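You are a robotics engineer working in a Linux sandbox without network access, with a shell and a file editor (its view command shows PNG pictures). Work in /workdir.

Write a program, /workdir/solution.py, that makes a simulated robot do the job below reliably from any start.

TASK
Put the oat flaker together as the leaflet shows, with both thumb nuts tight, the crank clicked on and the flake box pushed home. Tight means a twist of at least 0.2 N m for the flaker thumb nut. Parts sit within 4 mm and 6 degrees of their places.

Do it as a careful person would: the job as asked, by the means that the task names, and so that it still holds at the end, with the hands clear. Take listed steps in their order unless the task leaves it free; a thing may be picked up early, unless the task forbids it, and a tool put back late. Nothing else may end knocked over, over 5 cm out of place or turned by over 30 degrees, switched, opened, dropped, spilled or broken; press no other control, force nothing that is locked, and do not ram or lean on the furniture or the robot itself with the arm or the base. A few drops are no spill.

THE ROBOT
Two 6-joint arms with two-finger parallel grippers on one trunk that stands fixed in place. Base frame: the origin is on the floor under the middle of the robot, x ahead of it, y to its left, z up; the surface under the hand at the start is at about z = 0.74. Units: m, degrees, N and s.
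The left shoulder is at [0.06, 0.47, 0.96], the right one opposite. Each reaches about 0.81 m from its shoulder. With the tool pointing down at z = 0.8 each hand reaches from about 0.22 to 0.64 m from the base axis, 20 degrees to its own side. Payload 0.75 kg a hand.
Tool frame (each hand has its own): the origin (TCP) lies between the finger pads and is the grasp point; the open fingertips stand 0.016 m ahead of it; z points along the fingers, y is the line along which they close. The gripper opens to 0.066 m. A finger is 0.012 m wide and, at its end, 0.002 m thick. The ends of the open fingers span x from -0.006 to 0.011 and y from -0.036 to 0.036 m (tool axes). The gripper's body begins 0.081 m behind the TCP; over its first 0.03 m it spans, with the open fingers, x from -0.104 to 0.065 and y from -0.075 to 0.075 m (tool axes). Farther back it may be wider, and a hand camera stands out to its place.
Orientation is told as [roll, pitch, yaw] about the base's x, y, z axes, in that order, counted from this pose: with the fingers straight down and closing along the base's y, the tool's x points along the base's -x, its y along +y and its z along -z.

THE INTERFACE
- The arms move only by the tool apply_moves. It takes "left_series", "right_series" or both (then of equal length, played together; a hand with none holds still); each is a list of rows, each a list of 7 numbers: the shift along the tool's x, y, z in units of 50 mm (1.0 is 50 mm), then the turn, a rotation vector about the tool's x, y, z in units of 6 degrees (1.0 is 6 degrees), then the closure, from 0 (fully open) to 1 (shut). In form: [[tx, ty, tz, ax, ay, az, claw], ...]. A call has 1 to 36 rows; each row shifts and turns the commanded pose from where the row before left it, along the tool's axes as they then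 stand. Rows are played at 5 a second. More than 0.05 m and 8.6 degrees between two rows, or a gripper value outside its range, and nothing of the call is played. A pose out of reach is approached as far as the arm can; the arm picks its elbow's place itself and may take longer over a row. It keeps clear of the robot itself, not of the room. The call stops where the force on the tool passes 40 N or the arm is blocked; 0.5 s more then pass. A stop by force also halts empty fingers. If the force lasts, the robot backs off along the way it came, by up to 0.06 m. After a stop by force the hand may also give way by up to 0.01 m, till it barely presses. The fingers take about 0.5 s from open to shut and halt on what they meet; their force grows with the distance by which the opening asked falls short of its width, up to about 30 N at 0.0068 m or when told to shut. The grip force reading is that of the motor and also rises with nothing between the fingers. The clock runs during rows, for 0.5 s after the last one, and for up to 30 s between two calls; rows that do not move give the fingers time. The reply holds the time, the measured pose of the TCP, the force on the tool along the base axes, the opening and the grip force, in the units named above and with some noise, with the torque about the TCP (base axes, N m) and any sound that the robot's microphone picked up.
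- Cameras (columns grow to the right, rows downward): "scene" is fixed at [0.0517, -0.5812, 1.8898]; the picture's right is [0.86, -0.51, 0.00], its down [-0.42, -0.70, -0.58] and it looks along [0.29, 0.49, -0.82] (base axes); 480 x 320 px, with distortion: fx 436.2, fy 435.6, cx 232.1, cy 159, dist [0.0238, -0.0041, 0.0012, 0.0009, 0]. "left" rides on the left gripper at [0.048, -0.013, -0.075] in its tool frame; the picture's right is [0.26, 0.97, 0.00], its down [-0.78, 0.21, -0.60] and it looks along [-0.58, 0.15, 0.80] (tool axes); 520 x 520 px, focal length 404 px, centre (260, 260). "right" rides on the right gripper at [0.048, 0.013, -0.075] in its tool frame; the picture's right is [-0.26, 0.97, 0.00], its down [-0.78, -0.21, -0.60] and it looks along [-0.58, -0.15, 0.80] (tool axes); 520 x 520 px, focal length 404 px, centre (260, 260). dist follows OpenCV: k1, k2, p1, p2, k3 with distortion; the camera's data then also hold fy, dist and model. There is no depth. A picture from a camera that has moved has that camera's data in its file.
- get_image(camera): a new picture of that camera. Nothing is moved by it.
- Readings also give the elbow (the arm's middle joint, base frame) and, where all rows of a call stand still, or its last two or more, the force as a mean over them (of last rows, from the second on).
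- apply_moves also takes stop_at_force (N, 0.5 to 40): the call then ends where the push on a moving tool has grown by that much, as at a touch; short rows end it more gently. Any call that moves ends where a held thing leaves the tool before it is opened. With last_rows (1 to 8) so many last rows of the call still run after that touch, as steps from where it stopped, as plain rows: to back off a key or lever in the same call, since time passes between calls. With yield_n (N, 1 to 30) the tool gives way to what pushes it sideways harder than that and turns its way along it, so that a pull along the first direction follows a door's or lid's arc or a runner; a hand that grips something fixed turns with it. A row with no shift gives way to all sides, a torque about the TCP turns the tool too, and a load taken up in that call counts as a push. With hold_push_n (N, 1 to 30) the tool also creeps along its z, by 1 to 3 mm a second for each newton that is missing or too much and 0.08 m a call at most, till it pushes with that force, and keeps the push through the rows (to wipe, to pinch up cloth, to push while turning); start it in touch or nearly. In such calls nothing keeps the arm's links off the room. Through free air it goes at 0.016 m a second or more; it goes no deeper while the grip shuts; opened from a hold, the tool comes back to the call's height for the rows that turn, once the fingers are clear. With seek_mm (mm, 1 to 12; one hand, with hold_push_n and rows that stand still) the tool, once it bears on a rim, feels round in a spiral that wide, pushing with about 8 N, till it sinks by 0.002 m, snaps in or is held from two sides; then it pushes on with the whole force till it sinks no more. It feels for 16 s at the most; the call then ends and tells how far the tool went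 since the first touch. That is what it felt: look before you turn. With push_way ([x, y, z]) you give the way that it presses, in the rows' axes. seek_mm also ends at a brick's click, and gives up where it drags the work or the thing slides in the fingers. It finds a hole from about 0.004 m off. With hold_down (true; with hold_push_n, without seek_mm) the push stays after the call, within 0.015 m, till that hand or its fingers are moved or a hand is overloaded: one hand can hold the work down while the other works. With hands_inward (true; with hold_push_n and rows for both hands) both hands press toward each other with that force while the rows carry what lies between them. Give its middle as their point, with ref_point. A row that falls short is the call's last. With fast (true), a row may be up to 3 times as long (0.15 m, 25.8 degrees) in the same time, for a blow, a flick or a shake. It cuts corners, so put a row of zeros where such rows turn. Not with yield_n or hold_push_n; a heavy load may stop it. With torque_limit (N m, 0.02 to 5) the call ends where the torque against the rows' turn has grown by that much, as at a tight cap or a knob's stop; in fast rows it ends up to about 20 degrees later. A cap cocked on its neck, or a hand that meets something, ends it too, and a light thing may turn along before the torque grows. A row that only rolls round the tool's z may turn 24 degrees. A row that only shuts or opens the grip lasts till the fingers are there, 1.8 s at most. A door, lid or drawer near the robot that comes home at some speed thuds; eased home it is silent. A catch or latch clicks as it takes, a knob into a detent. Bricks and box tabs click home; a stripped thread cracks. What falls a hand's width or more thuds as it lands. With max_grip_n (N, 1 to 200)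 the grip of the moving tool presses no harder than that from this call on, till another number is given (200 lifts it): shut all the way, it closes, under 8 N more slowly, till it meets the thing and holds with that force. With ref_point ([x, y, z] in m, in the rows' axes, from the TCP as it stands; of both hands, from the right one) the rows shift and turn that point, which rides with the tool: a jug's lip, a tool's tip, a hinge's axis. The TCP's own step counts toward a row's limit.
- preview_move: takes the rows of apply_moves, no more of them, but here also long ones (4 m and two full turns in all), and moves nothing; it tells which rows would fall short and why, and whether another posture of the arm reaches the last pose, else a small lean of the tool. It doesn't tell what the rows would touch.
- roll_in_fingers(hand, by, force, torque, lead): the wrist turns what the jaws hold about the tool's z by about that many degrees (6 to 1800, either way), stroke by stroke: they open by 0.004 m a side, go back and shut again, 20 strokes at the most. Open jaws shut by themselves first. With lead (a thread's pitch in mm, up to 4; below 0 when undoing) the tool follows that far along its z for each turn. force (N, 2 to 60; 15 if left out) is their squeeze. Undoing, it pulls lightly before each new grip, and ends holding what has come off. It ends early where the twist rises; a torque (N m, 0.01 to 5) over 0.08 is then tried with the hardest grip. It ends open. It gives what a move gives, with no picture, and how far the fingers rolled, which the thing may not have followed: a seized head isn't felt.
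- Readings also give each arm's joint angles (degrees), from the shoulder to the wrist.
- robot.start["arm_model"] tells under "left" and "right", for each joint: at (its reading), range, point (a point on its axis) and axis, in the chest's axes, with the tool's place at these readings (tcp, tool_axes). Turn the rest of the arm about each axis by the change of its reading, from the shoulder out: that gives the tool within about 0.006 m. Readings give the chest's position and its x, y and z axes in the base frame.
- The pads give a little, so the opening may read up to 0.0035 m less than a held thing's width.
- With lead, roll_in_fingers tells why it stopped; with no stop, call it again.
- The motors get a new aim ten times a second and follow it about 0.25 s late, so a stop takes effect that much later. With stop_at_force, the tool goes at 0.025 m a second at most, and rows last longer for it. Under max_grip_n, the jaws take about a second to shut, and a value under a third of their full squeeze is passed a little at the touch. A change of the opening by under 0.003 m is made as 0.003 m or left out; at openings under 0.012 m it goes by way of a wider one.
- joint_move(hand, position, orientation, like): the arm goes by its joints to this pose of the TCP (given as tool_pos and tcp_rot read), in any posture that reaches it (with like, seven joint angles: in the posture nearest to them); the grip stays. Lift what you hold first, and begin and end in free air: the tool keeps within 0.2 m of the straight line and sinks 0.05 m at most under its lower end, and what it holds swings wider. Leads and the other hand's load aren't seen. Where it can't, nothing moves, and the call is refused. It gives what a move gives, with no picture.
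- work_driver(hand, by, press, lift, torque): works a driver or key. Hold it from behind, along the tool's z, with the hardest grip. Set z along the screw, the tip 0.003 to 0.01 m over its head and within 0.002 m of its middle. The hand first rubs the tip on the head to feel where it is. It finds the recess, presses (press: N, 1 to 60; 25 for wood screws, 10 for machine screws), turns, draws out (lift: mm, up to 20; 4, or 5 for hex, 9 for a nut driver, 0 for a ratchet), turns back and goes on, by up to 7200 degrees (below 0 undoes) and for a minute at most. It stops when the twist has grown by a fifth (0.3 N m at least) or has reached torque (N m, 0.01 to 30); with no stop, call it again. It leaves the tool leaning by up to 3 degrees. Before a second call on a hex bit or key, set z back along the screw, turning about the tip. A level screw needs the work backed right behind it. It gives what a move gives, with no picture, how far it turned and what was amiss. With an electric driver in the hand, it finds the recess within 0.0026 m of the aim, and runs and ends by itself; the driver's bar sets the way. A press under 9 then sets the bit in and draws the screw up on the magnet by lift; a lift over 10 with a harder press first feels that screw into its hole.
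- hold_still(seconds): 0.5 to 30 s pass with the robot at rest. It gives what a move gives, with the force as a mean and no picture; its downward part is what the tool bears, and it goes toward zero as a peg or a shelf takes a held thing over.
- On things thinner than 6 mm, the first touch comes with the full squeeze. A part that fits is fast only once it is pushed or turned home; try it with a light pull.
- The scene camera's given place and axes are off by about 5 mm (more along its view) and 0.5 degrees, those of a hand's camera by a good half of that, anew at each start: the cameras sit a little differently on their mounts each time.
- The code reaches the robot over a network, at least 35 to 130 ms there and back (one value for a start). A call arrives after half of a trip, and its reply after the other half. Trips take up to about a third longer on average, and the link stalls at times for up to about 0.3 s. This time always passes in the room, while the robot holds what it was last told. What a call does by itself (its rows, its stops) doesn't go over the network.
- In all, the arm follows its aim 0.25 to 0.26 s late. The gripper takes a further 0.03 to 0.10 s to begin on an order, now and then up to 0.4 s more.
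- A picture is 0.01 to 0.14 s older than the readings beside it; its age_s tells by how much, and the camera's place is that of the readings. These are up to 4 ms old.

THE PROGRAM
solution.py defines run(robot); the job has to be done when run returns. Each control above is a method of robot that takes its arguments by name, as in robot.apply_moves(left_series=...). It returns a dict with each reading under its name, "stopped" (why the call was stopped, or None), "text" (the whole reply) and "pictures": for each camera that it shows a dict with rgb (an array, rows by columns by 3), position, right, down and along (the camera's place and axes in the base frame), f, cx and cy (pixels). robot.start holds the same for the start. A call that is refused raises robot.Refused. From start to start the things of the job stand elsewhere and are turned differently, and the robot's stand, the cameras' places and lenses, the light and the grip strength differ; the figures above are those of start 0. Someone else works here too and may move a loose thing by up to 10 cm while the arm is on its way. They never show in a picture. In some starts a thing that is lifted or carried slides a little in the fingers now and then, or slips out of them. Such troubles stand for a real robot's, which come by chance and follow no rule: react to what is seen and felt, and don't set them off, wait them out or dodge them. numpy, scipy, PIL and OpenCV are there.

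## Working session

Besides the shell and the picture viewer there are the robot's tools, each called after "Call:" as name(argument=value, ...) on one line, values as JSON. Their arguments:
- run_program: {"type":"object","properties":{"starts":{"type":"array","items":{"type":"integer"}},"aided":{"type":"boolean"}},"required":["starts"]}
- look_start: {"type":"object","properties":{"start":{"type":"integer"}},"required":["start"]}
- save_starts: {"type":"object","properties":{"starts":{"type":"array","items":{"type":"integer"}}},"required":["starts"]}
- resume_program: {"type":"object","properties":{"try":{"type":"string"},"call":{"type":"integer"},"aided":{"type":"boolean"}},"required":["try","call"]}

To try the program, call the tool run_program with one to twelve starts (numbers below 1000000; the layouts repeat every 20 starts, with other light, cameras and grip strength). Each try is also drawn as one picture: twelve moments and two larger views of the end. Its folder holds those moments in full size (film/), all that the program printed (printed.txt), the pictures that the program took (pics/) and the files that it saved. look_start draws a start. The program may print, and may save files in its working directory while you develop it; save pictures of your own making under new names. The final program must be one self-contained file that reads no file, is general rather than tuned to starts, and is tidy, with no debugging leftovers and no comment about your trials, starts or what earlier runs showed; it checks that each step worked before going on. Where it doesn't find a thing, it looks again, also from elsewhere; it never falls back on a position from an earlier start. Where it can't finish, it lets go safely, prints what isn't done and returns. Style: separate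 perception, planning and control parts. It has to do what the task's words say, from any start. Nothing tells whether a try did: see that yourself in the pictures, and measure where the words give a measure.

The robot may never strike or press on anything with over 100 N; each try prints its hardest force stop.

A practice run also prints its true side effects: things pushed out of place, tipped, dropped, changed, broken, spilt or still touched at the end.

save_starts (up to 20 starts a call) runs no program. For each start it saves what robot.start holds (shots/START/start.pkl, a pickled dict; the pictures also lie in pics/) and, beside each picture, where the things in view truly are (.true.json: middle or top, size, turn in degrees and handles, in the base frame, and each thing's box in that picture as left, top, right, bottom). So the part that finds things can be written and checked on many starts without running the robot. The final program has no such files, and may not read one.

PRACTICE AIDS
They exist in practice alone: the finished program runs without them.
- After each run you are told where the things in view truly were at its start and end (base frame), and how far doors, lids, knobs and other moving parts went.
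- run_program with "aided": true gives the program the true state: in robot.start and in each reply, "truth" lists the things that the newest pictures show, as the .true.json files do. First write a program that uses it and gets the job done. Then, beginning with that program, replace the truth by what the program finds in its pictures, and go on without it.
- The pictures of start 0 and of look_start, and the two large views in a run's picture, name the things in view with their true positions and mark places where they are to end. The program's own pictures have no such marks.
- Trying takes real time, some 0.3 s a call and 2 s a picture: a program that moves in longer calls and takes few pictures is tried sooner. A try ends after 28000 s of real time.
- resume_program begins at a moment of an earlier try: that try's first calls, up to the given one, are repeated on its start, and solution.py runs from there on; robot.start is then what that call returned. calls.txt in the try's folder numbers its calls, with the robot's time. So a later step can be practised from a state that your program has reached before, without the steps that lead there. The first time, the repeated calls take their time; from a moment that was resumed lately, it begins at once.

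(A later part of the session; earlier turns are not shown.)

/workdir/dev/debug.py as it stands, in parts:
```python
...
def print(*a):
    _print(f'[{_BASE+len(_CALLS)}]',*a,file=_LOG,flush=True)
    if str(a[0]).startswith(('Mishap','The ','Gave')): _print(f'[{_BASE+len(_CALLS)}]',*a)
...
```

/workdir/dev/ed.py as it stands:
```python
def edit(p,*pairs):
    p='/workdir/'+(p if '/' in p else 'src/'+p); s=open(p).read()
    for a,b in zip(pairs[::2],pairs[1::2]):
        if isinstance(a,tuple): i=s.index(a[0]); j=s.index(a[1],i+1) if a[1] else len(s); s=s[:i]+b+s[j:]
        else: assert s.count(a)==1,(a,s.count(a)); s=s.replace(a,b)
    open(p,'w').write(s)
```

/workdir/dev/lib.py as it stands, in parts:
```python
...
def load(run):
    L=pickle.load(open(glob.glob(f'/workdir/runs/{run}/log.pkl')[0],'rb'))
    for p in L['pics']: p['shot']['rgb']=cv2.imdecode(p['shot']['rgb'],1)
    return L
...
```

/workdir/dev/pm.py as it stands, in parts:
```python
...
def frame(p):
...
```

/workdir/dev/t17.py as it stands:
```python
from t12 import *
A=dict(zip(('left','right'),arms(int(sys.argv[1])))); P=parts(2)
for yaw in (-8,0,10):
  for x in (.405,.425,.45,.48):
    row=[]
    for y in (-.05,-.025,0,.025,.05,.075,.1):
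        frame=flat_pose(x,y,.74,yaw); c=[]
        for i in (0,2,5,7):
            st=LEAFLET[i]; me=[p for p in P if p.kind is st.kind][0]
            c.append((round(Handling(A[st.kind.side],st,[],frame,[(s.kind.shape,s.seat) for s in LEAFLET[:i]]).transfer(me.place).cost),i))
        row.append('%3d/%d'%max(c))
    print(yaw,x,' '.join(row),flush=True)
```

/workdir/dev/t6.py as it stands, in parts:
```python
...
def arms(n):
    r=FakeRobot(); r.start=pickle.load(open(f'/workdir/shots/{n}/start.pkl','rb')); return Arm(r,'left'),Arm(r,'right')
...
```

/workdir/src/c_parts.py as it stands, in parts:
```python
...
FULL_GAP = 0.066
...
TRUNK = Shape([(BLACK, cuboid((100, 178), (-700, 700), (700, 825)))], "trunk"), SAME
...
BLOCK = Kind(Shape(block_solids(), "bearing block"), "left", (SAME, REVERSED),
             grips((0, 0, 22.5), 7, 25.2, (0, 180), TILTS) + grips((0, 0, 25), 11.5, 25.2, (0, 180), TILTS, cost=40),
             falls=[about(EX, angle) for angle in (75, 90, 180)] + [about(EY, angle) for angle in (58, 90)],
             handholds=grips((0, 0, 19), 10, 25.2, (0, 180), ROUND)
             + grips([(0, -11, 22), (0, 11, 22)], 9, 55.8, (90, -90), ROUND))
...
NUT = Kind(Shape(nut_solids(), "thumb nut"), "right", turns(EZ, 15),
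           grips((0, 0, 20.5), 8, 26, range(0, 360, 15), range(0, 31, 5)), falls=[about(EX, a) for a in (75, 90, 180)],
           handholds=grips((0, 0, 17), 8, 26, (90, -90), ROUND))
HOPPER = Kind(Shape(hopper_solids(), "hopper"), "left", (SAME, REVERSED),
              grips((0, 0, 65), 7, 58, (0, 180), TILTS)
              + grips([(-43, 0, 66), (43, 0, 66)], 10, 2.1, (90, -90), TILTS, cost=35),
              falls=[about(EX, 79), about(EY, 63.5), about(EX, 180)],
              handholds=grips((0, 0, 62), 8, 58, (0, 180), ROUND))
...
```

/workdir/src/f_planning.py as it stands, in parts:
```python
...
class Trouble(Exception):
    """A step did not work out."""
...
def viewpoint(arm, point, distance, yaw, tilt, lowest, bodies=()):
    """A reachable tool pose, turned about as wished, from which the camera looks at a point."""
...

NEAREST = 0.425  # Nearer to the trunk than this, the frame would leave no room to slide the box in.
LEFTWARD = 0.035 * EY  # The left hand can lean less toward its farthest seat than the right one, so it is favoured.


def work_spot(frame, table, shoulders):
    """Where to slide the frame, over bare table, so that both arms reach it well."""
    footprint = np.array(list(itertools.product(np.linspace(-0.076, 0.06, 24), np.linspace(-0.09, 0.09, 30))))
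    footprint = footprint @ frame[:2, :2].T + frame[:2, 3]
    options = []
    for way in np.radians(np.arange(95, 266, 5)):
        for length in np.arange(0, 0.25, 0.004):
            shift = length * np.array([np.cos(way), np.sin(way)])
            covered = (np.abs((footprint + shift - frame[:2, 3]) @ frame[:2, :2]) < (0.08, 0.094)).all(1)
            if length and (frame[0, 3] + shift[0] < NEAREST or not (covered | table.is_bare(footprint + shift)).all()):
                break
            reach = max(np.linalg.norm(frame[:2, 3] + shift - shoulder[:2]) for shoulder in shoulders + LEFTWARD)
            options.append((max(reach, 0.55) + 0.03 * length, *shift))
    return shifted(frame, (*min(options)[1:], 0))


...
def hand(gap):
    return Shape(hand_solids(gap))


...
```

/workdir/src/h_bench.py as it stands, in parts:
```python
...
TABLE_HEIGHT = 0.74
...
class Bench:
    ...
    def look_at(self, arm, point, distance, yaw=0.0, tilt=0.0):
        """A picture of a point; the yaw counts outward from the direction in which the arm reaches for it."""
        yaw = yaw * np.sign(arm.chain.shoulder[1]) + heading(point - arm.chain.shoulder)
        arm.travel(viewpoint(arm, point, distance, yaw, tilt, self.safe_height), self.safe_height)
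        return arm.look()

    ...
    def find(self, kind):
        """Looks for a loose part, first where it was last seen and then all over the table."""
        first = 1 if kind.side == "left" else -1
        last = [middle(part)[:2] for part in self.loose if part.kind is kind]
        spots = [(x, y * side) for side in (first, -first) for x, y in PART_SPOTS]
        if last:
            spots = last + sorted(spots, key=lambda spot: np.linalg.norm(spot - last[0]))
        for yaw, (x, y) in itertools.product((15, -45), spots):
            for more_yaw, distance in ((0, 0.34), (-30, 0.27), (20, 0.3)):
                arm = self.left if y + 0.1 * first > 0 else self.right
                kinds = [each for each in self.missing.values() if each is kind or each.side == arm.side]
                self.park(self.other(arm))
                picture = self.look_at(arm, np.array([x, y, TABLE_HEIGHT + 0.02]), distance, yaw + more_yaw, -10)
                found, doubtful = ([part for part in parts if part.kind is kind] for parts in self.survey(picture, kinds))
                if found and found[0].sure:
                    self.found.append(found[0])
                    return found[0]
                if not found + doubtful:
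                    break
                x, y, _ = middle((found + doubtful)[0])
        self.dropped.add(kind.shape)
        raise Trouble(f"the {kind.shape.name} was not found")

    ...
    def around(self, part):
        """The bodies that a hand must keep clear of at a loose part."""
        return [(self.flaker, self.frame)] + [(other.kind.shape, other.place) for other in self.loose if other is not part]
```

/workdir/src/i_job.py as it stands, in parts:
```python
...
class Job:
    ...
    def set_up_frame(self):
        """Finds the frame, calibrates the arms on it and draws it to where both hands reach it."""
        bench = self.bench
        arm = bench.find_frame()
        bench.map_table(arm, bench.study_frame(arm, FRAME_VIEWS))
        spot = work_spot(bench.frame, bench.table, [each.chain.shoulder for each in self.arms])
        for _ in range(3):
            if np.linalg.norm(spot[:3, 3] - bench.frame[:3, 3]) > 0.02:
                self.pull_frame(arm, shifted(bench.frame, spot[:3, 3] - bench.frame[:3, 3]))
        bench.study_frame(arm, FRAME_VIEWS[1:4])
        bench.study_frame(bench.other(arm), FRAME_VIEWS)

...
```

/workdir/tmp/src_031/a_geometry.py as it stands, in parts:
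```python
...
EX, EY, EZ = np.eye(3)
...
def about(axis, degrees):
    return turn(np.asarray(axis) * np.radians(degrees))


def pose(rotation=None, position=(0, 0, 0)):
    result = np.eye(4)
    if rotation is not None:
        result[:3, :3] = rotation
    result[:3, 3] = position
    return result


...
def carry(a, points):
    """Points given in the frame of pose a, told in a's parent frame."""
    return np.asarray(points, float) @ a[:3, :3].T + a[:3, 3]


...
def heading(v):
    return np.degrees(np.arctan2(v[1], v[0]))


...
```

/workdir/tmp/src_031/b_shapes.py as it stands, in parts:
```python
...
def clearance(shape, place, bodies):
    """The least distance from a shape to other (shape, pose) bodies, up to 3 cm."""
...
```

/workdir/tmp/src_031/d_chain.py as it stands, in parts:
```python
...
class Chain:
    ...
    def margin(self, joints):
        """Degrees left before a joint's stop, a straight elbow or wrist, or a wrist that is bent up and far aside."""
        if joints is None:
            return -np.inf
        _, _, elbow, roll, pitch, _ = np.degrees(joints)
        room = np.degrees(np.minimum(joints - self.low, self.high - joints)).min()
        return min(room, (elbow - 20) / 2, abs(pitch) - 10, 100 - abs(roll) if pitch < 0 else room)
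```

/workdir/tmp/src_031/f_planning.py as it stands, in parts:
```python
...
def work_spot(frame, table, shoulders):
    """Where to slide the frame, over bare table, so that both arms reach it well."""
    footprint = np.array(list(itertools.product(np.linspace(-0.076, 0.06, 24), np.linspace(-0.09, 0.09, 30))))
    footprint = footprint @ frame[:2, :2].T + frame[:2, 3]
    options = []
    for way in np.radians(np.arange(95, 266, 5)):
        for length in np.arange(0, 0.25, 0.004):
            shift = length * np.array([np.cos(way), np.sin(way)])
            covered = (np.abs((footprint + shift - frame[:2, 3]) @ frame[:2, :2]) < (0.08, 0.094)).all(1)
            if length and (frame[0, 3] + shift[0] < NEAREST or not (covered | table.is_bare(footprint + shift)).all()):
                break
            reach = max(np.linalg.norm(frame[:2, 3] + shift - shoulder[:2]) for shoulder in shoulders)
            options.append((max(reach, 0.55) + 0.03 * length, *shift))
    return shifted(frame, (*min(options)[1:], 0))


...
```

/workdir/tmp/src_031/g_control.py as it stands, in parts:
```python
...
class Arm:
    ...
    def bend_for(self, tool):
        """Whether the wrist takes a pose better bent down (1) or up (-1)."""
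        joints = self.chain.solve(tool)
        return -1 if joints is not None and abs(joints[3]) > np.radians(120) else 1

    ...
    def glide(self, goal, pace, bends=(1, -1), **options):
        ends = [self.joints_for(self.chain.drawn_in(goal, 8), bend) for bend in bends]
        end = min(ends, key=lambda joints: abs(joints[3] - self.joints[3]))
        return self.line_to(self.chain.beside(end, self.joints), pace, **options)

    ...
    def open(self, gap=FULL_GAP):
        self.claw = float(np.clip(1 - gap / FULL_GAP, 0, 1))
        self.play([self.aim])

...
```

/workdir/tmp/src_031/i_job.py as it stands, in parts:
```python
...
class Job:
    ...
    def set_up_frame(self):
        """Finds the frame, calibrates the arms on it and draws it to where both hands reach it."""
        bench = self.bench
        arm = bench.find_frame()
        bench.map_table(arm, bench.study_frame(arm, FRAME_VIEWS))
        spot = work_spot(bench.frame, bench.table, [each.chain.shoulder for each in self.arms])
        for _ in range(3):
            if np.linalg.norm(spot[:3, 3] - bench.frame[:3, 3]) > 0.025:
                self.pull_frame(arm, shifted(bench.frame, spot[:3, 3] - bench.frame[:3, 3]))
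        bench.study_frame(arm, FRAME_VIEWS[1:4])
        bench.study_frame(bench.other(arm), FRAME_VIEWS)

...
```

```bash
cd /workdir && python - <<'E'
from dev.ed import edit
edit('f_planning.py',
'''to slide the box in.
''','''to slide the box in.
LEFTWARD = 0.035 * EY  # The left hand can lean less toward its farthest seat than the right one, so it is favoured.
''',
'''frame[:2, 3] + shift - shoulder[:2]) for shoulder in shoulders)''','''frame[:2, 3] + shift - shoulder[:2]) for shoulder in shoulders + LEFTWARD)''')
edit('i_job.py','bench.frame[:3, 3]) > 0.025:','bench.frame[:3, 3]) > 0.02:')
E
cd dev && cat > t18.py <<'E'
from t12 import *
A=arms(4)
for h in (.96,1.005):
  for first in (1,-1):
    bad=[]
    for x in np.arange(.15,.81,.05):
        for y in np.arange(-.75,.76,.05):
            arm=A[0] if y+.1*first>0 else A[1]; p=np.array([x,y,.76])
            for yaw,d in ((-15,.27),(35,.3),(-75,.27)):
                try: viewpoint(arm,p,d,yaw*np.sign(arm.chain.shoulder[1])+heading(p-arm.chain.shoulder),-10,h)
                except Trouble: bad.append((round(x,2),round(y,2),yaw))
    print(h,first,len(bad),sorted({(float(a),float(b)) for a,b,c in bad})[:40])
E
timeout 560 python t18.py
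```

```text
0.96 1 44 [(0.15, -0.75), (0.15, -0.7), (0.15, -0.65), (0.15, -0.6), (0.15, -0.55), (0.15, -0.5), (0.15, -0.45), (0.15, -0.4), (0.15, -0.35), (0.15, -0.3), (0.15, -0.25), (0.15, -0.2), (0.15, -0.15), (0.15, -0.1), (0.15, -0.05), (0.15, 0.0), (0.15, 0.05), (0.15, 0.1), (0.15, 0.15), (0.15, 0.2), (0.15, 0.25), (0.15, 0.3), (0.15, 0.35), (0.15, 0.4), (0.15, 0.45), (0.15, 0.5), (0.15, 0.55), (0.15, 0.6), (0.15, 0.65), (0.15, 0.7), (0.15, 0.75), (0.2, -0.6), (0.2, -0.2), (0.2, -0.15), (0.2, -0.05), (0.2, 0.0), (0.2, 0.05), (0.2, 0.1), (0.2, 0.15), (0.2, 0.2)]
0.96 -1 45 [(0.15, -0.75), (0.15, -0.7), (0.15, -0.65), (0.15, -0.6), (0.15, -0.55), (0.15, -0.5), (0.15, -0.45), (0.15, -0.4), (0.15, -0.35), (0.15, -0.3), (0.15, -0.25), (0.15, -0.2), (0.15, -0.15), (0.15, -0.1), (0.15, -0.05), (0.15, 0.0), (0.15, 0.05), (0.15, 0.1), (0.15, 0.15), (0.15, 0.2), (0.15, 0.25), (0.15, 0.3), (0.15, 0.35), (0.15, 0.4), (0.15, 0.45), (0.15, 0.5), (0.15, 0.55), (0.15, 0.6), (0.15, 0.65), (0.15, 0.7), (0.15, 0.75), (0.2, -0.6), (0.2, -0.2), (0.2, -0.15), (0.2, -0.1), (0.2, -0.05), (0.2, 0.0), (0.2, 0.05), (0.2, 0.1), (0.2, 0.15)]
1.005 1 66 [(0.15, -0.75), (0.15, -0.7), (0.15, -0.65), (0.15, -0.6), (0.15, -0.55), (0.15, -0.5), (0.15, -0.45), (0.15, -0.4), (0.15, -0.35), (0.15, -0.3), (0.15, -0.25), (0.15, -0.2), (0.15, -0.15), (0.15, -0.1), (0.15, -0.05), (0.15, 0.0), (0.15, 0.05), (0.15, 0.1), (0.15, 0.15), (0.15, 0.2), (0.15, 0.25), (0.15, 0.3), (0.15, 0.35), (0.15, 0.4), (0.15, 0.45), (0.15, 0.5), (0.15, 0.55), (0.15, 0.6), (0.15, 0.65), (0.15, 0.7), (0.15, 0.75), (0.2, -0.6), (0.2, -0.4), (0.2, -0.2), (0.2, -0.15), (0.2, -0.1), (0.2, -0.05), (0.2, 0.0), (0.2, 0.05), (0.2, 0.1)]
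1.005 -1 58 [(0.15, -0.75), (0.15, -0.7), (0.15, -0.65), (0.15, -0.6), (0.15, -0.55), (0.15, -0.5), (0.15, -0.45), (0.15, -0.4), (0.15, -0.35), (0.15, -0.3), (0.15, -0.25), (0.15, -0.2), (0.15, -0.15), (0.15, -0.1), (0.15, -0.05), (0.15, 0.0), (0.15, 0.05), (0.15, 0.1), (0.15, 0.15), (0.15, 0.2), (0.15, 0.25), (0.15, 0.3), (0.15, 0.35), (0.15, 0.4), (0.15, 0.45), (0.15, 0.5), (0.15, 0.55), (0.15, 0.6), (0.15, 0.65), (0.15, 0.7), (0.15, 0.75), (0.2, -0.6), (0.2, -0.4), (0.2, -0.2), (0.2, -0.15), (0.2, -0.1), (0.2, -0.05), (0.2, 0.0), (0.2, 0.05), (0.2, 0.1)]
```

```bash
cd /workdir && python - <<'E'
from dev.ed import edit
edit('h_bench.py','''                picture = self.look_at(arm, np.array([x, y, TABLE_HEIGHT + 0.02]), distance, yaw + more_yaw, -10)
''','''                point = np.array([max(x, 0.3), y, TABLE_HEIGHT + 0.02])
                picture = self.look_at(arm, point, distance, yaw + more_yaw, -10)
''')
E
cat build.py dev/res.py
cat > dev/ex20.py <<'E'
# dev only: lets parts fall after the lift, tipped, to exercise the recovery code
_grasp=Job.grasp; _DONE=set(); _RNG=[]
def _dgrasp(self,step,part,plan,way):
    _grasp(self,step,part,plan,way)
    if not _RNG: _RNG.append(np.random.default_rng(int(abs(sum(self.robot.start['left_joint angles']))*10+abs(self.robot.start['left_ft_force'][0])*1000)))
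    i=len(self.bench.fitted); rng=_RNG[0]
    if i in _DONE: return
    _DONE.add(i)
    if rng.random()>[.25,.25,.4,.4,.3,.4,.4,.7,.7,.7][i]: return
    arm=self.load.arm; c=carry(self.load.place,step.kind.shape.middle)
    for _ in range(50):
        a=rng.uniform(0,6.28); t=rng.uniform(25,50) if step.kind in (BLOCK,NUT,HOPPER) else rng.uniform(5,20)
        tool=pose(None,c)@pose(about(np.array([np.cos(a),np.sin(a),0]),t))@pose(None,-c)@arm.tool
        if arm.margin(tool)>3 and arm.bend_for(tool)==arm.bend and tool[2,2]<-.6 and clearance(hand(FULL_GAP),tool,self.bench.around(None)+[TRUNK])>.01:
            arm.glide(tool,.01); break
    print('Mishap (test drop)',step.kind.shape.name,round(t))
    arm.open()
    raise Trouble('test drop')
Job.grasp=_dgrasp
E
python build.py ex20 && python -c "import solution"
```

```text
import sys,glob,re
def source(final=False,extra=()):
    s=''.join(open(f).read().rstrip('\n')+'\n\n\n' for f in sorted(glob.glob('/workdir/src/*.py')))
    s=re.sub(r'\n{4,}','\n\n\n',s).rstrip('\n')+'\n'
    if final: return ''.join(l for l in s.splitlines(True) if '#DBG' not in l)
    return s+''.join('\n\n'+open(f).read() for f in extra)
if __name__=='__main__':
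    final='final' in sys.argv
    open('/workdir/solution.py','w').write(source(final,[] if final else [f'/workdir/dev/{a}.py' for a in sys.argv[1:]]+['/workdir/dev/debug.py']))
import sys,glob
sys.path.insert(0,'/workdir'); from build import source
f=glob.glob(f'/workdir/runs/{sys.argv[1]}/ck_{sys.argv[2]}.pkl')[0]
import base64,zlib
s=source(False,[f'/workdir/dev/{a}.py' for a in sys.argv[3:]]+['/workdir/dev/debug.py'])
s+=f"\nimport base64,zlib\n_BASE={sys.argv[2]}; _RESUME=zlib.decompress(base64.b64decode({base64.b64encode(zlib.compress(open(f,'rb').read()))!r}))\n"
open('/workdir/solution.py','w').write(s); print(len(s))
```

Call:
run_program(starts=[35,37,29,24,30,27,36,31], aided=true)

```text
start 35: the program ran to its end; ended at 1352 s after 649 calls; force stops 0; side effects: none; picture: runs/032_start35/film.png
truly, at the start (base frame, m): short-axle roller middle [0.551, -0.14, 0.759], turned -147.0 degrees; long-axle roller middle [0.484, -0.144, 0.759], turned 147.0 degrees; bearing block middle [0.338, 0.341, 0.758], turned -90.0 degrees; bearing block middle [0.338, 0.406, 0.758], turned -90.0 degrees; flaker cover middle [0.433, 0.363, 0.755], turned -90.0 degrees; hopper middle [0.538, 0.352, 0.78], turned 0.0 degrees; flake box middle [0.446, 0.461, 0.77], turned -90.0 degrees; flaker thumb nut middle [0.373, -0.2, 0.757], turned -100.0 degrees; flaker thumb nut middle [0.319, -0.191, 0.757], turned -100.0 degrees; crank middle [0.378, -0.127, 0.755], turned 170.0 degrees; oat flaker frame middle [0.475, 0.13, 0.817], turned -90.0 degrees; flaker fittings tray middle [0.437, -0.151, 0.745], turned -100.0 degrees; flaker parts tray middle [0.438, 0.401, 0.745], turned -90.0 degrees; flaker leaflet middle [0.731, 0.149, 0.873],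 turned -86.0 degrees
truly, at the end (base frame, m): short-axle roller middle [0.447, 0.06, 0.832], turned -172.0 degrees; long-axle roller middle [0.417, 0.045, 0.832], turned 0.0 degrees; bearing block middle [0.432, 0.096, 0.851], turned 90.0 degrees; bearing block middle [0.432, 0.022, 0.851], turned -90.0 degrees; flaker cover middle [0.432, 0.058, 0.876], turned -90.0 degrees; hopper middle [0.533, 0.34, 0.78], turned 4.0 degrees; flake box middle [0.441, 0.46, 0.775], turned -101.0 degrees; flaker thumb nut middle [0.393, 0.096, 0.886], turned 3.0 degrees; flaker thumb nut middle [0.325, -0.171, 0.757], turned -172.0 degrees; crank middle [0.382, -0.127, 0.755], turned 170.0 degrees; brown gift box lid flap middle [0.415, -0.489, 0.741], turned to 0.0 degrees (shut 90.0, open 0.0); flaker parts tray middle [0.427, 0.379, 0.745], turned -85.0 degrees; brown gift box left lid wing middle [0.315, -0.582, 0.741], turned to 0.0 degrees (shut 90.0, open 0.0); brown gift box lid middle [0.415, -0.585, 0.741], turned to 0.0 degrees (shut 90.0, open 0.0); brown gift box right lid wing middle [0.516, -0.582, 0.741], turned to 0.0 degrees (shut 90.0, open 0.0); brown gift box back wall middle [0.415, -0.686, 0.741], turned to -0.0 degrees (shut 90.0, open 0.0)
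truly, parts that move: brown gift box lid flap turns from 90 (shut) to 0 (open) degrees: 0 at the start, 0 to 0 on the way, 0 at the end; brown gift box lid turns from 90 (shut) to 0 (open) degrees: 0 at the start, 0 to 0 on the way, 0 at the end; brown gift box right lid wing turns from 90 (shut) to 0 (open) degrees: 0 at the start, 0 to 0 on the way, 0 at the end; brown gift box left lid wing turns from 90 (shut) to 0 (open) degrees: 0 at the start, 0 to 0 on the way, 0 at the end; brown gift box back wall turns from 90 (shut) to 0 (open) degrees: -0 at the start, -0 to -0 on the way, -0 at the end; brown gift box left back ear turns from 90 (shut) to 0 (open) degrees: 0 at the start, 0 to 0 on the way, 0 at the end
[96] Mishap (test drop) short roller 20
[97] Mishap: test drop.
[206] Mishap: the bearing block is no longer where it was.
[236] Mishap (test drop) bearing block 46
[237] Mishap: test drop.
[373] Mishap: the bearing block is not in the fingers.
[487] Mishap (test drop) thumb nut 30
[488] Mishap: test drop.
[611] Mishap: no way to hold the thumb nut was found.
[618] Mishap: no way to hold the thumb nut was found.
[625] Mishap: no way to hold the thumb nut was found.
[632] Mishap: no way to hold the thumb nut was found.
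[639] Mishap: no way to hold the thumb nut was found.
[646] Mishap: no way to hold the thumb nut was found.
[646] Gave up, as no way to hold the thumb nut was found. Not fitted: thumb nut, hopper, crank, flake box.
real 1509s cpu 285s pics 158

start 37: the program ran to its end; ended at 1748 s after 994 calls; force stops 0; side effects: none; picture: runs/032_start37/film.png
truly, at the start (base frame, m): short-axle roller middle [0.633, -0.237, 0.759], turned -141.0 degrees; long-axle roller middle [0.567, -0.248, 0.759], turned 154.0 degrees; bearing block middle [0.455, 0.394, 0.758], turned -100.0 degrees; bearing block middle [0.466, 0.458, 0.758], turned -100.0 degrees; flaker cover middle [0.552, 0.399, 0.755], turned -100.0 degrees; hopper middle [0.653, 0.369, 0.78], turned -10.0 degrees; flake box middle [0.582, 0.493, 0.77], turned -100.0 degrees; flaker thumb nut middle [0.463, -0.318, 0.757], turned -93.0 degrees; flaker thumb nut middle [0.408, -0.314, 0.757], turned -93.0 degrees; crank middle [0.46, -0.244, 0.755], turned 177.0 degrees; oat flaker frame middle [0.575, 0.08, 0.817], turned -90.0 degrees; flaker parts tray middle [0.564, 0.436, 0.745], turned -100.0 degrees; flaker fittings tray middle [0.522, -0.261, 0.745], turned -93.0 degrees
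truly, at the end (base frame, m): long-axle roller middle [0.392, 0.011, 0.832], turned -1.0 degrees; bearing block middle [0.408, -0.012, 0.851], turned -91.0 degrees; bearing block middle [0.408, 0.063, 0.851], turned -91.0 degrees; flaker cover middle [0.408, 0.025, 0.876], turned -91.0 degrees; hopper middle [0.408, 0.024, 0.909], turned -91.0 degrees; flake box middle [0.391, 0.025, 0.78], turned -90.0 degrees; flaker thumb nut middle [0.37, 0.062, 0.886], turned -19.0 degrees; flaker thumb nut middle [0.447, -0.013, 0.886], turned 87.0 degrees; crank middle [0.392, -0.069, 0.805], turned 3.0 degrees; brown gift box lid flap middle [0.515, -0.539, 0.741], turned to 0.0 degrees (shut 90.0, open 0.0); brown gift box left lid wing middle [0.415, -0.632, 0.741], turned to 0.0 degrees (shut 90.0, open 0.0); flaker parts tray middle [0.564, 0.436, 0.745], turned -100.0 degrees; flaker fittings tray middle [0.526, -0.261, 0.745], turned -93.0 degrees; brown gift box lid middle [0.515, -0.635, 0.741], turned to 0.0 degrees (shut 90.0, open 0.0); brown gift box left back ear middle [0.405, -0.736, 0.741], turned to 0.0 degrees (shut 90.0, open 0.0)
truly, parts that move: brown gift box lid flap turns from 90 (shut) to 0 (open) degrees: 0 at the start, 0 to 0 on the way, 0 at the end; brown gift box left lid wing turns from 90 (shut) to 0 (open) degrees: 0 at the start, 0 to 0 on the way, 0 at the end; brown gift box lid turns from 90 (shut) to 0 (open) degrees: 0 at the start, 0 to 0 on the way, 0 at the end; brown gift box left back ear turns from 90 (shut) to 0 (open) degrees: 0 at the start, 0 to 0 on the way, 0 at the end; brown gift box right lid wing turns from 90 (shut) to 0 (open) degrees: 0 at the start, 0 to 0 on the way, 0 at the end
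[107] Mishap (test drop) short roller 14
[108] Mishap: test drop.
[316] Mishap (test drop) cover 6
[317] Mishap: test drop.
[510] Mishap: the thumb nut is no longer where it was.
[801] Mishap (test drop) flake box 11
[802] Mishap: test drop.
[940] Mishap: the frame is not where it was.
[953] Mishap: the frame is not where it was.
[990] The oat flaker is put together.
real 2005s cpu 101s pics 215

start 29: the program ran to its end; ended at 1830 s after 965 calls; force stops 0; side effects: none; picture: runs/032_start29/film.png
truly, at the start (base frame, m): short-axle roller middle [0.641, -0.31, 0.759], turned -154.0 degrees; long-axle roller middle [0.574, -0.307, 0.759], turned 141.0 degrees; bearing block middle [0.425, 0.156, 0.758], turned -90.0 degrees; bearing block middle [0.425, 0.221, 0.758], turned -90.0 degrees; flaker cover middle [0.52, 0.178, 0.755], turned -90.0 degrees; hopper middle [0.625, 0.165, 0.78], turned 0.0 degrees; flake box middle [0.533, 0.276, 0.77], turned -90.0 degrees; flaker thumb nut middle [0.457, -0.351, 0.757], turned -106.0 degrees; flaker thumb nut middle [0.404, -0.336, 0.757], turned -106.0 degrees; crank middle [0.47, -0.279, 0.755], turned 164.0 degrees; oat flaker frame middle [0.575, -0.02, 0.817], turned -90.0 degrees; flaker parts tray middle [0.525, 0.216, 0.745], turned -90.0 degrees; flaker fittings tray middle [0.527, -0.309, 0.745], turned -106.0 degrees
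truly, at the end (base frame, m): short-axle roller middle [0.462, 0.017, 0.832], turned -176.0 degrees; long-axle roller middle [0.432, 0.0, 0.832], turned 4.0 degrees; bearing block middle [0.445, 0.053, 0.851], turned -86.0 degrees; flaker cover middle [0.446, 0.017, 0.876], turned -86.0 degrees; hopper middle [0.626, 0.103, 0.772], turned 0.0 degrees; flake box middle [0.533, 0.276, 0.77], turned -90.0 degrees; flaker thumb nut middle [0.405, 0.052, 0.886], turned 59.0 degrees; flaker thumb nut middle [0.488, -0.017, 0.886], turned 149.0 degrees; crank middle [0.475, -0.279, 0.755], turned 167.0 degrees; flaker fittings tray middle [0.528, -0.309, 0.745], turned -106.0 degrees; flaker parts tray middle [0.525, 0.216, 0.745], turned -90.0 degrees; brown gift box lid flap middle [0.515, -0.639, 0.741], turned to 0.0 degrees (shut 90.0, open 0.0); brown gift box left lid wing middle [0.415, -0.732, 0.741], turned to 0.0 degrees (shut 90.0, open 0.0); brown gift box lid middle [0.515, -0.735, 0.741], turned to 0.0 degrees (shut 90.0, open 0.0)
truly, parts that move: brown gift box lid flap turns from 90 (shut) to 0 (open) degrees: 0 at the start, 0 to 0 on the way, 0 at the end; brown gift box left lid wing turns from 90 (shut) to 0 (open) degrees: 0 at the start, 0 to 0 on the way, 0 at the end; brown gift box lid turns from 90 (shut) to 0 (open) degrees: 0 at the start, 0 to 0 on the way, 0 at the end; brown gift box right lid wing turns from 90 (shut) to 0 (open) degrees: 0 at the start, 0 to 0 on the way, 0 at the end; brown gift box left back ear turns from 90 (shut) to 0 (open) degrees: 0 at the start, 0 to 0 on the way, 0 at the end
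[157] Mishap (test drop) short roller 13
[158] Mishap: test drop.
[311] Mishap (test drop) bearing block 29
[312] Mishap: test drop.
[377] Mishap: the bearing block is no longer where it was.
[395] Mishap: the bearing block is no longer where it was.
[409] Mishap: the bearing block is no longer where it was.
[474] Mishap (test drop) cover 9
[475] Mishap: test drop.
[553] Mishap (test drop) thumb nut 40
[554] Mishap: test drop.
[717] Mishap (test drop) thumb nut 42
[718] Mishap: test drop.
[921] Mishap (test drop) hopper 39
[922] Mishap: test drop.
[934] Mishap: no way to hold the hopper was found.
[941] Mishap: no way to hold the hopper was found.
[948] Mishap: no way to hold the hopper was found.
[955] Mishap: no way to hold the hopper was found.
[962] Mishap: no way to hold the hopper was found.
[962] Gave up, as no way to hold the hopper was found. Not fitted: hopper, crank, flake box.
real 2009s cpu 183s pics 223

start 24: the program ran to its end; ended at 1798 s after 990 calls; force stops 0; side effects: none; picture: runs/032_start24/film.png
truly, at the start (base frame, m): short-axle roller middle [0.603, -0.149, 0.759], turned -136.0 degrees; long-axle roller middle [0.539, -0.166, 0.759], turned 159.0 degrees; bearing block middle [0.365, 0.285, 0.758], turned -101.0 degrees; bearing block middle [0.377, 0.349, 0.758], turned -101.0 degrees; flaker cover middle [0.462, 0.288, 0.755], turned -101.0 degrees; hopper middle [0.563, 0.256, 0.78], turned -11.0 degrees; flake box middle [0.494, 0.382, 0.77], turned -101.0 degrees; flaker thumb nut middle [0.441, -0.244, 0.757], turned -88.0 degrees; flaker thumb nut middle [0.386, -0.245, 0.757], turned -88.0 degrees; crank middle [0.431, -0.171, 0.755], turned -178.0 degrees; oat flaker frame middle [0.525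, 0.03, 0.817], turned -90.0 degrees; flaker fittings tray middle [0.494, -0.182, 0.745], turned -88.0 degrees; flaker parts tray middle [0.475, 0.324, 0.745], turned -101.0 degrees
truly, at the end (base frame, m): short-axle roller middle [0.446, 0.008, 0.832], turned 90.0 degrees; long-axle roller middle [0.412, -0.001, 0.832], turned -9.0 degrees; bearing block middle [0.424, -0.026, 0.851], turned 81.0 degrees; bearing block middle [0.436, 0.047, 0.851], turned -99.0 degrees; flaker cover middle [0.43, 0.011, 0.876], turned -98.0 degrees; hopper middle [0.431, 0.01, 0.909], turned 81.0 degrees; flake box middle [0.413, 0.013, 0.78], turned -99.0 degrees; flaker thumb nut middle [0.463, -0.032, 0.886], turned 10.0 degrees; flaker thumb nut middle [0.397, 0.053, 0.886], turned 72.0 degrees; crank middle [0.4, -0.08, 0.805], turned -8.0 degrees; flaker parts tray middle [0.474, 0.324, 0.745], turned -101.0 degrees; brown gift box lid flap middle [0.465, -0.589, 0.741], turned to 0.0 degrees (shut 90.0, open 0.0); brown gift box left lid wing middle [0.365, -0.682, 0.741], turned to 0.0 degrees (shut 90.0, open 0.0); flaker fittings tray middle [0.494, -0.184, 0.745], turned -88.0 degrees; brown gift box lid middle [0.465, -0.685, 0.741], turned to 0.0 degrees (shut 90.0, open 0.0)
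truly, parts that move: brown gift box lid flap turns from 90 (shut) to 0 (open) degrees: 0 at the start, 0 to 0 on the way, 0 at the end; brown gift box lid turns from 90 (shut) to 0 (open) degrees: 0 at the start, 0 to 0 on the way, 0 at the end; brown gift box right lid wing turns from 90 (shut) to 0 (open) degrees: 0 at the start, 0 to 0 on the way, 0 at the end; brown gift box left lid wing turns from 90 (shut) to 0 (open) degrees: 0 at the start, 0 to 0 on the way, 0 at the end
[57] Mishap: the frame is not where it was.
[264] Mishap (test drop) bearing block 37
[265] Mishap: test drop.
[336] Mishap (test drop) cover 13
[337] Mishap: test drop.
[405] Mishap (test drop) thumb nut 42
[406] Mishap: test drop.
[713] Mishap: the thumb nut is not seen on its stud.
[868] Mishap: the flake box is no longer where it was.
[898] Mishap (test drop) flake box 12
[899] Mishap: test drop.
[984] The oat flaker is put together.
real 2025s cpu 115s pics 208

start 30: the program ran to its end; ended at 1639 s after 930 calls; force stops 0; side effects: none; picture: runs/032_start30/film.png
truly, at the start (base frame, m): short-axle roller middle [0.634, -0.194, 0.759], turned -151.0 degrees; long-axle roller middle [0.567, -0.194, 0.759], turned 144.0 degrees; bearing block middle [0.425, 0.367, 0.758], turned -83.0 degrees; bearing block middle [0.417, 0.431, 0.758], turned -83.0 degrees; flaker cover middle [0.517, 0.401, 0.755], turned -83.0 degrees; hopper middle [0.622, 0.402, 0.78], turned 7.0 degrees; flake box middle [0.517, 0.5, 0.77], turned -83.0 degrees; flaker thumb nut middle [0.452, -0.244, 0.757], turned -103.0 degrees; flaker thumb nut middle [0.399, -0.232, 0.757], turned -103.0 degrees; crank middle [0.462, -0.172, 0.755], turned 167.0 degrees; flaker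 fittings tray middle [0.52, -0.198, 0.745], turned -103.0 degrees; oat flaker frame middle [0.575, 0.13, 0.817], turned -90.0 degrees
truly, at the end (base frame, m): short-axle roller middle [0.444, 0.035, 0.832], turned 91.0 degrees; long-axle roller middle [0.413, 0.021, 0.832], turned 178.0 degrees; bearing block middle [0.43, 0.074, 0.851], turned -92.0 degrees; bearing block middle [0.428, -0.001, 0.851], turned -92.0 degrees; flaker cover middle [0.429, 0.035, 0.876], turned -92.0 degrees; hopper middle [0.428, 0.035, 0.909], turned 87.0 degrees; flake box middle [0.412, 0.036, 0.78], turned -92.0 degrees; flaker thumb nut middle [0.391, 0.074, 0.886], turned 100.0 degrees; flaker thumb nut middle [0.467, -0.002, 0.886], turned 43.0 degrees; crank middle [0.411, -0.059, 0.805], turned -1.0 degrees; brown gift box left lid wing middle [0.415, -0.582, 0.741], turned to 0.0 degrees (shut 90.0, open 0.0); flaker parts tray middle [0.517, 0.439, 0.745], turned -83.0 degrees; brown gift box lid flap middle [0.515, -0.489, 0.741], turned to 0.0 degrees (shut 90.0, open 0.0); brown gift box lid middle [0.515, -0.585, 0.741], turned to 0.0 degrees (shut 90.0, open 0.0); brown gift box left back ear middle [0.405, -0.686, 0.741], turned to 0.0 degrees (shut 90.0, open 0.0); flaker fittings tray middle [0.521, -0.196, 0.745], turned -103.0 degrees
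truly, parts that move: brown gift box lid flap turns from 90 (shut) to 0 (open) degrees: 0 at the start, 0 to 0 on the way, 0 at the end; brown gift box left lid wing turns from 90 (shut) to 0 (open) degrees: 0 at the start, 0 to 0 on the way, 0 at the end; brown gift box lid turns from 90 (shut) to 0 (open) degrees: 0 at the start, 0 to 0 on the way, 0 at the end; brown gift box right lid wing turns from 90 (shut) to 0 (open) degrees: 0 at the start, 0 to 0 on the way, 0 at the end; brown gift box back wall turns from 90 (shut) to 0 (open) degrees: -0 at the start, -0 to -0 on the way, -0 at the end; brown gift box left back ear turns from 90 (shut) to 0 (open) degrees: 0 at the start, 0 to 0 on the way, 0 at the end
[154] Mishap (test drop) long roller 15
[155] Mishap: test drop.
[225] Mishap (test drop) bearing block 35
[226] Mishap: test drop.
[294] Mishap (test drop) bearing block 30
[295] Mishap: test drop.
[744] Mishap (test drop) crank 8
[745] Mishap: test drop.
[846] Mishap (test drop) flake box 11
[847] Mishap: test drop.
[924] The oat flaker is put together.
real 1891s cpu 112s pics 198

start 27: the program ran to its end; ended at 679 s after 372 calls; force stops 0; side effects: none; picture: runs/032_start27/film.png
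truly, at the start (base frame, m): short-axle roller middle [0.51, -0.156, 0.759], turned -140.0 degrees; long-axle roller middle [0.445, -0.168, 0.759], turned 155.0 degrees; bearing block middle [0.311, 0.419, 0.758], turned -116.0 degrees; bearing block middle [0.339, 0.477, 0.758], turned -116.0 degrees; flaker cover middle [0.407, 0.398, 0.755], turned -116.0 degrees; hopper middle [0.496, 0.342, 0.78], turned -26.0 degrees; flake box middle [0.461, 0.48, 0.77], turned -116.0 degrees; flaker thumb nut middle [0.341, -0.238, 0.757], turned -93.0 degrees; flaker thumb nut middle [0.286, -0.236, 0.757], turned -93.0 degrees; crank middle [0.337, -0.165, 0.755], turned 177.0 degrees; oat flaker frame middle [0.475, 0.13, 0.817], turned -90.0 degrees; flaker fittings tray middle [0.399, -0.181, 0.745], turned -93.0 degrees; flaker parts tray middle [0.428, 0.43, 0.745], turned -116.0 degrees; flaker leaflet middle [0.731, 0.136, 0.873], turned -92.0 degrees
truly, at the end (base frame, m): short-axle roller middle [0.441, 0.02, 0.832], turned 1.0 degrees; long-axle roller middle [0.41, 0.007, 0.832], turned 1.0 degrees; bearing block middle [0.426, -0.016, 0.851], turned 90.0 degrees; bearing block middle [0.34, 0.479, 0.758], turned -117.0 degrees; flaker cover middle [0.407, 0.398, 0.755], turned -116.0 degrees; hopper middle [0.496, 0.342, 0.78], turned -26.0 degrees; flake box middle [0.461, 0.48, 0.77], turned -116.0 degrees; flaker thumb nut middle [0.341, -0.238, 0.757], turned -93.0 degrees; flaker thumb nut middle [0.286, -0.236, 0.757], turned -93.0 degrees; crank middle [0.337, -0.165, 0.755], turned 177.0 degrees; flaker parts tray middle [0.428, 0.43, 0.745], turned -116.0 degrees; brown gift box lid flap middle [0.415, -0.489, 0.741], turned to 0.0 degrees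 (shut 90.0, open 0.0); brown gift box left lid wing middle [0.315, -0.582, 0.741], turned to 0.0 degrees (shut 90.0, open 0.0); brown gift box lid middle [0.415, -0.585, 0.741], turned to 0.0 degrees (shut 90.0, open 0.0); brown gift box right lid wing middle [0.515, -0.582, 0.741], turned to 0.0 degrees (shut 90.0, open 0.0); flaker fittings tray middle [0.399, -0.181, 0.745], turned -93.0 degrees
truly, parts that move: brown gift box lid flap turns from 90 (shut) to 0 (open) degrees: 0 at the start, 0 to 0 on the way, 0 at the end; brown gift box lid turns from 90 (shut) to 0 (open) degrees: 0 at the start, 0 to 0 on the way, 0 at the end; brown gift box left lid wing turns from 90 (shut) to 0 (open) degrees: 0 at the start, 0 to 0 on the way, 0 at the end; brown gift box right lid wing turns from 90 (shut) to 0 (open) degrees: 0 at the start, 0 to 0 on the way, 0 at the end; brown gift box left side turns from 90 (shut) to 0 (open) degrees: 0 at the start, 0 to 0 on the way, 0 at the end; brown gift box left back ear turns from 90 (shut) to 0 (open) degrees: 0 at the start, 0 to 0 on the way, 0 at the end
[190] Mishap (test drop) bearing block 31
[191] Mishap: test drop.
[291] Mishap: the bearing block is no longer where it was.
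[309] Mishap: the bearing block is no longer where it was.
[325] Mishap: the bearing block is no longer where it was.
[343] Mishap: the bearing block is no longer where it was.
[346] Mishap: the left arm was held up on its way.
[349] Mishap: the left arm was held up on its way.
[349] Gave up, as the left arm was held up on its way. Not fitted: bearing block, cover, thumb nut, thumb nut, hopper, crank, flake box.
[352] Mishap: the left arm was held up on its way.
[356] Mishap: the left arm was held up on its way.
[360] Mishap: the left arm was held up on its way.
[364] Mishap: the left arm was held up on its way.
[368] Mishap: the left arm was held up on its way.
[372] Mishap: the left arm was held up on its way.
[372] The hands could not be taken clear, as the left arm was held up on its way.
real 735s cpu 128s pics 104

start 36: the program ran to its end; ended at 572 s after 299 calls; force stops 0; side effects: none; picture: runs/032_start36/film.png
truly, at the start (base frame, m): short-axle roller middle [0.546, -0.345, 0.759], turned -157.0 degrees; long-axle roller middle [0.48, -0.337, 0.759], turned 138.0 degrees; bearing block middle [0.339, 0.121, 0.758], turned -85.0 degrees; bearing block middle [0.333, 0.186, 0.758], turned -85.0 degrees; flaker cover middle [0.431, 0.152, 0.755], turned -85.0 degrees; hopper middle [0.537, 0.15, 0.78], turned 5.0 degrees; flake box middle [0.435, 0.251, 0.77], turned -85.0 degrees; flaker thumb nut middle [0.361, -0.375, 0.757], turned -109.0 degrees; flaker thumb nut middle [0.309, -0.357, 0.757], turned -109.0 degrees; crank middle [0.378, -0.304, 0.755], turned 161.0 degrees; flaker parts tray middle [0.433, 0.19, 0.745], turned -85.0 degrees; oat flaker frame middle [0.475, -0.07, 0.817], turned -90.0 degrees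; flaker fittings tray middle [0.433, -0.337, 0.745], turned -109.0 degrees
truly, at the end (base frame, m): short-axle roller middle [0.446, -0.017, 0.832], turned 0.0 degrees; long-axle roller middle [0.416, -0.031, 0.832], turned 1.0 degrees; bearing block middle [0.337, 0.247, 0.758], turned -87.0 degrees; hopper middle [0.537, 0.15, 0.78], turned 5.0 degrees; flake box middle [0.435, 0.251, 0.77], turned -85.0 degrees; flaker thumb nut middle [0.36, -0.375, 0.757], turned -109.0 degrees; flaker thumb nut middle [0.308, -0.357, 0.757], turned -109.0 degrees; crank middle [0.377, -0.304, 0.755], turned 161.0 degrees; flaker fittings tray middle [0.432, -0.337, 0.745], turned -109.0 degrees; flaker parts tray middle [0.433, 0.19, 0.745], turned -85.0 degrees; brown gift box lid flap middle [0.415, -0.689, 0.741], turned to 0.0 degrees (shut 90.0, open 0.0); brown gift box left lid wing middle [0.315, -0.782, 0.741], turned to 0.0 degrees (shut 90.0, open 0.0)
truly, parts that move: brown gift box lid flap turns from 90 (shut) to 0 (open) degrees: 0 at the start, 0 to 0 on the way, 0 at the end; brown gift box left lid wing turns from 90 (shut) to 0 (open) degrees: 0 at the start, 0 to 0 on the way, 0 at the end; brown gift box right lid wing turns from 90 (shut) to 0 (open) degrees: 0 at the start, 0 to 0 on the way, 0 at the end
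[90] Mishap (test drop) short roller 11
[91] Mishap: test drop.
[215] Mishap (test drop) bearing block 28
[216] Mishap: test drop.
[232] Mishap: no way to hold the bearing block was found.
[241] Mishap: no way to hold the bearing block was found.
[250] Mishap: no way to hold the bearing block was found.
[277] Mishap: the bearing block is no longer where it was.
[295] Mishap: the bearing block is no longer where it was.
[295] Gave up, as the bearing block is no longer where it was. Not fitted: bearing block, bearing block, cover, thumb nut, thumb nut, hopper, crank, flake box.
real 642s cpu 133s pics 88

start 31: the program ran to its end; ended at 2173 s after 1178 calls; force stops 0; side effects: none; picture: runs/032_start31/film.png
truly, at the start (base frame, m): short-axle roller middle [0.645, -0.26, 0.759], turned -137.0 degrees; long-axle roller middle [0.58, -0.276, 0.759], turned 158.0 degrees; bearing block middle [0.423, 0.187, 0.758], turned -89.0 degrees; bearing block middle [0.422, 0.252, 0.758], turned -89.0 degrees; flaker cover middle [0.518, 0.211, 0.755], turned -89.0 degrees; hopper middle [0.623, 0.201, 0.78], turned 1.0 degrees; flake box middle [0.528, 0.309, 0.77], turned -89.0 degrees; flaker thumb nut middle [0.481, -0.353, 0.757], turned -89.0 degrees; flaker thumb nut middle [0.426, -0.353, 0.757], turned -89.0 degrees; crank middle [0.473, -0.28, 0.755], turned -179.0 degrees; flaker parts tray middle [0.522, 0.249, 0.745], turned -89.0 degrees; oat flaker frame middle [0.575, -0.02, 0.817], turned -90.0 degrees
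truly, at the end (base frame, m): short-axle roller middle [0.447, 0.026, 0.832], turned -177.0 degrees; long-axle roller middle [0.417, 0.012, 0.832], turned -177.0 degrees; bearing block middle [0.433, -0.011, 0.851], turned -88.0 degrees; bearing block middle [0.43, 0.064, 0.851], turned 93.0 degrees; flaker cover middle [0.432, 0.026, 0.876], turned -87.0 degrees; hopper middle [0.432, 0.025, 0.909], turned -88.0 degrees; flake box middle [0.414, 0.026, 0.78], turned -88.0 degrees; flaker thumb nut middle [0.472, -0.009, 0.886], turned 171.0 degrees; flaker thumb nut middle [0.391, 0.061, 0.886], turned -105.0 degrees; crank middle [0.421, -0.068, 0.805], turned -179.0 degrees; flaker fittings tray middle [0.529, -0.291, 0.745], turned -89.0 degrees; flaker parts tray middle [0.522, 0.249, 0.745], turned -89.0 degrees; brown gift box lid flap middle [0.515, -0.639, 0.741], turned to 0.0 degrees (shut 90.0, open 0.0); brown gift box left lid wing middle [0.415, -0.732, 0.741], turned to 0.0 degrees (shut 90.0, open 0.0)
truly, parts that move: brown gift box lid flap turns from 90 (shut) to 0 (open) degrees: 0 at the start, 0 to 0 on the way, 0 at the end; brown gift box lid turns from 90 (shut) to 0 (open) degrees: 0 at the start, 0 to 0 on the way, 0 at the end; brown gift box left lid wing turns from 90 (shut) to 0 (open) degrees: 0 at the start, 0 to 0 on the way, 0 at the end; brown gift box right lid wing turns from 90 (shut) to 0 (open) degrees: 0 at the start, 0 to 0 on the way, 0 at the end
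[104] Mishap (test drop) short roller 10
[105] Mishap: test drop.
[179] Mishap (test drop) long roller 6
[180] Mishap: test drop.
[246] Mishap: the bearing block is no longer where it was.
[322] Mishap (test drop) bearing block 36
[323] Mishap: test drop.
[402] Mishap: the bearing block is no longer where it was.
[493] Mishap (test drop) cover 16
[494] Mishap: test drop.
[689] Mishap (test drop) thumb nut 46
[690] Mishap: test drop.
[904] Mishap (test drop) hopper 25
[905] Mishap: test drop.
[977] Mishap (test drop) crank 12
[978] Mishap: test drop.
[1073] Mishap (test drop) flake box 20
[1074] Mishap: test drop.
[1087] Mishap: the left arm was held up on its way.
[1172] The oat flaker is put together.
real 2453s cpu 249s pics 267
```

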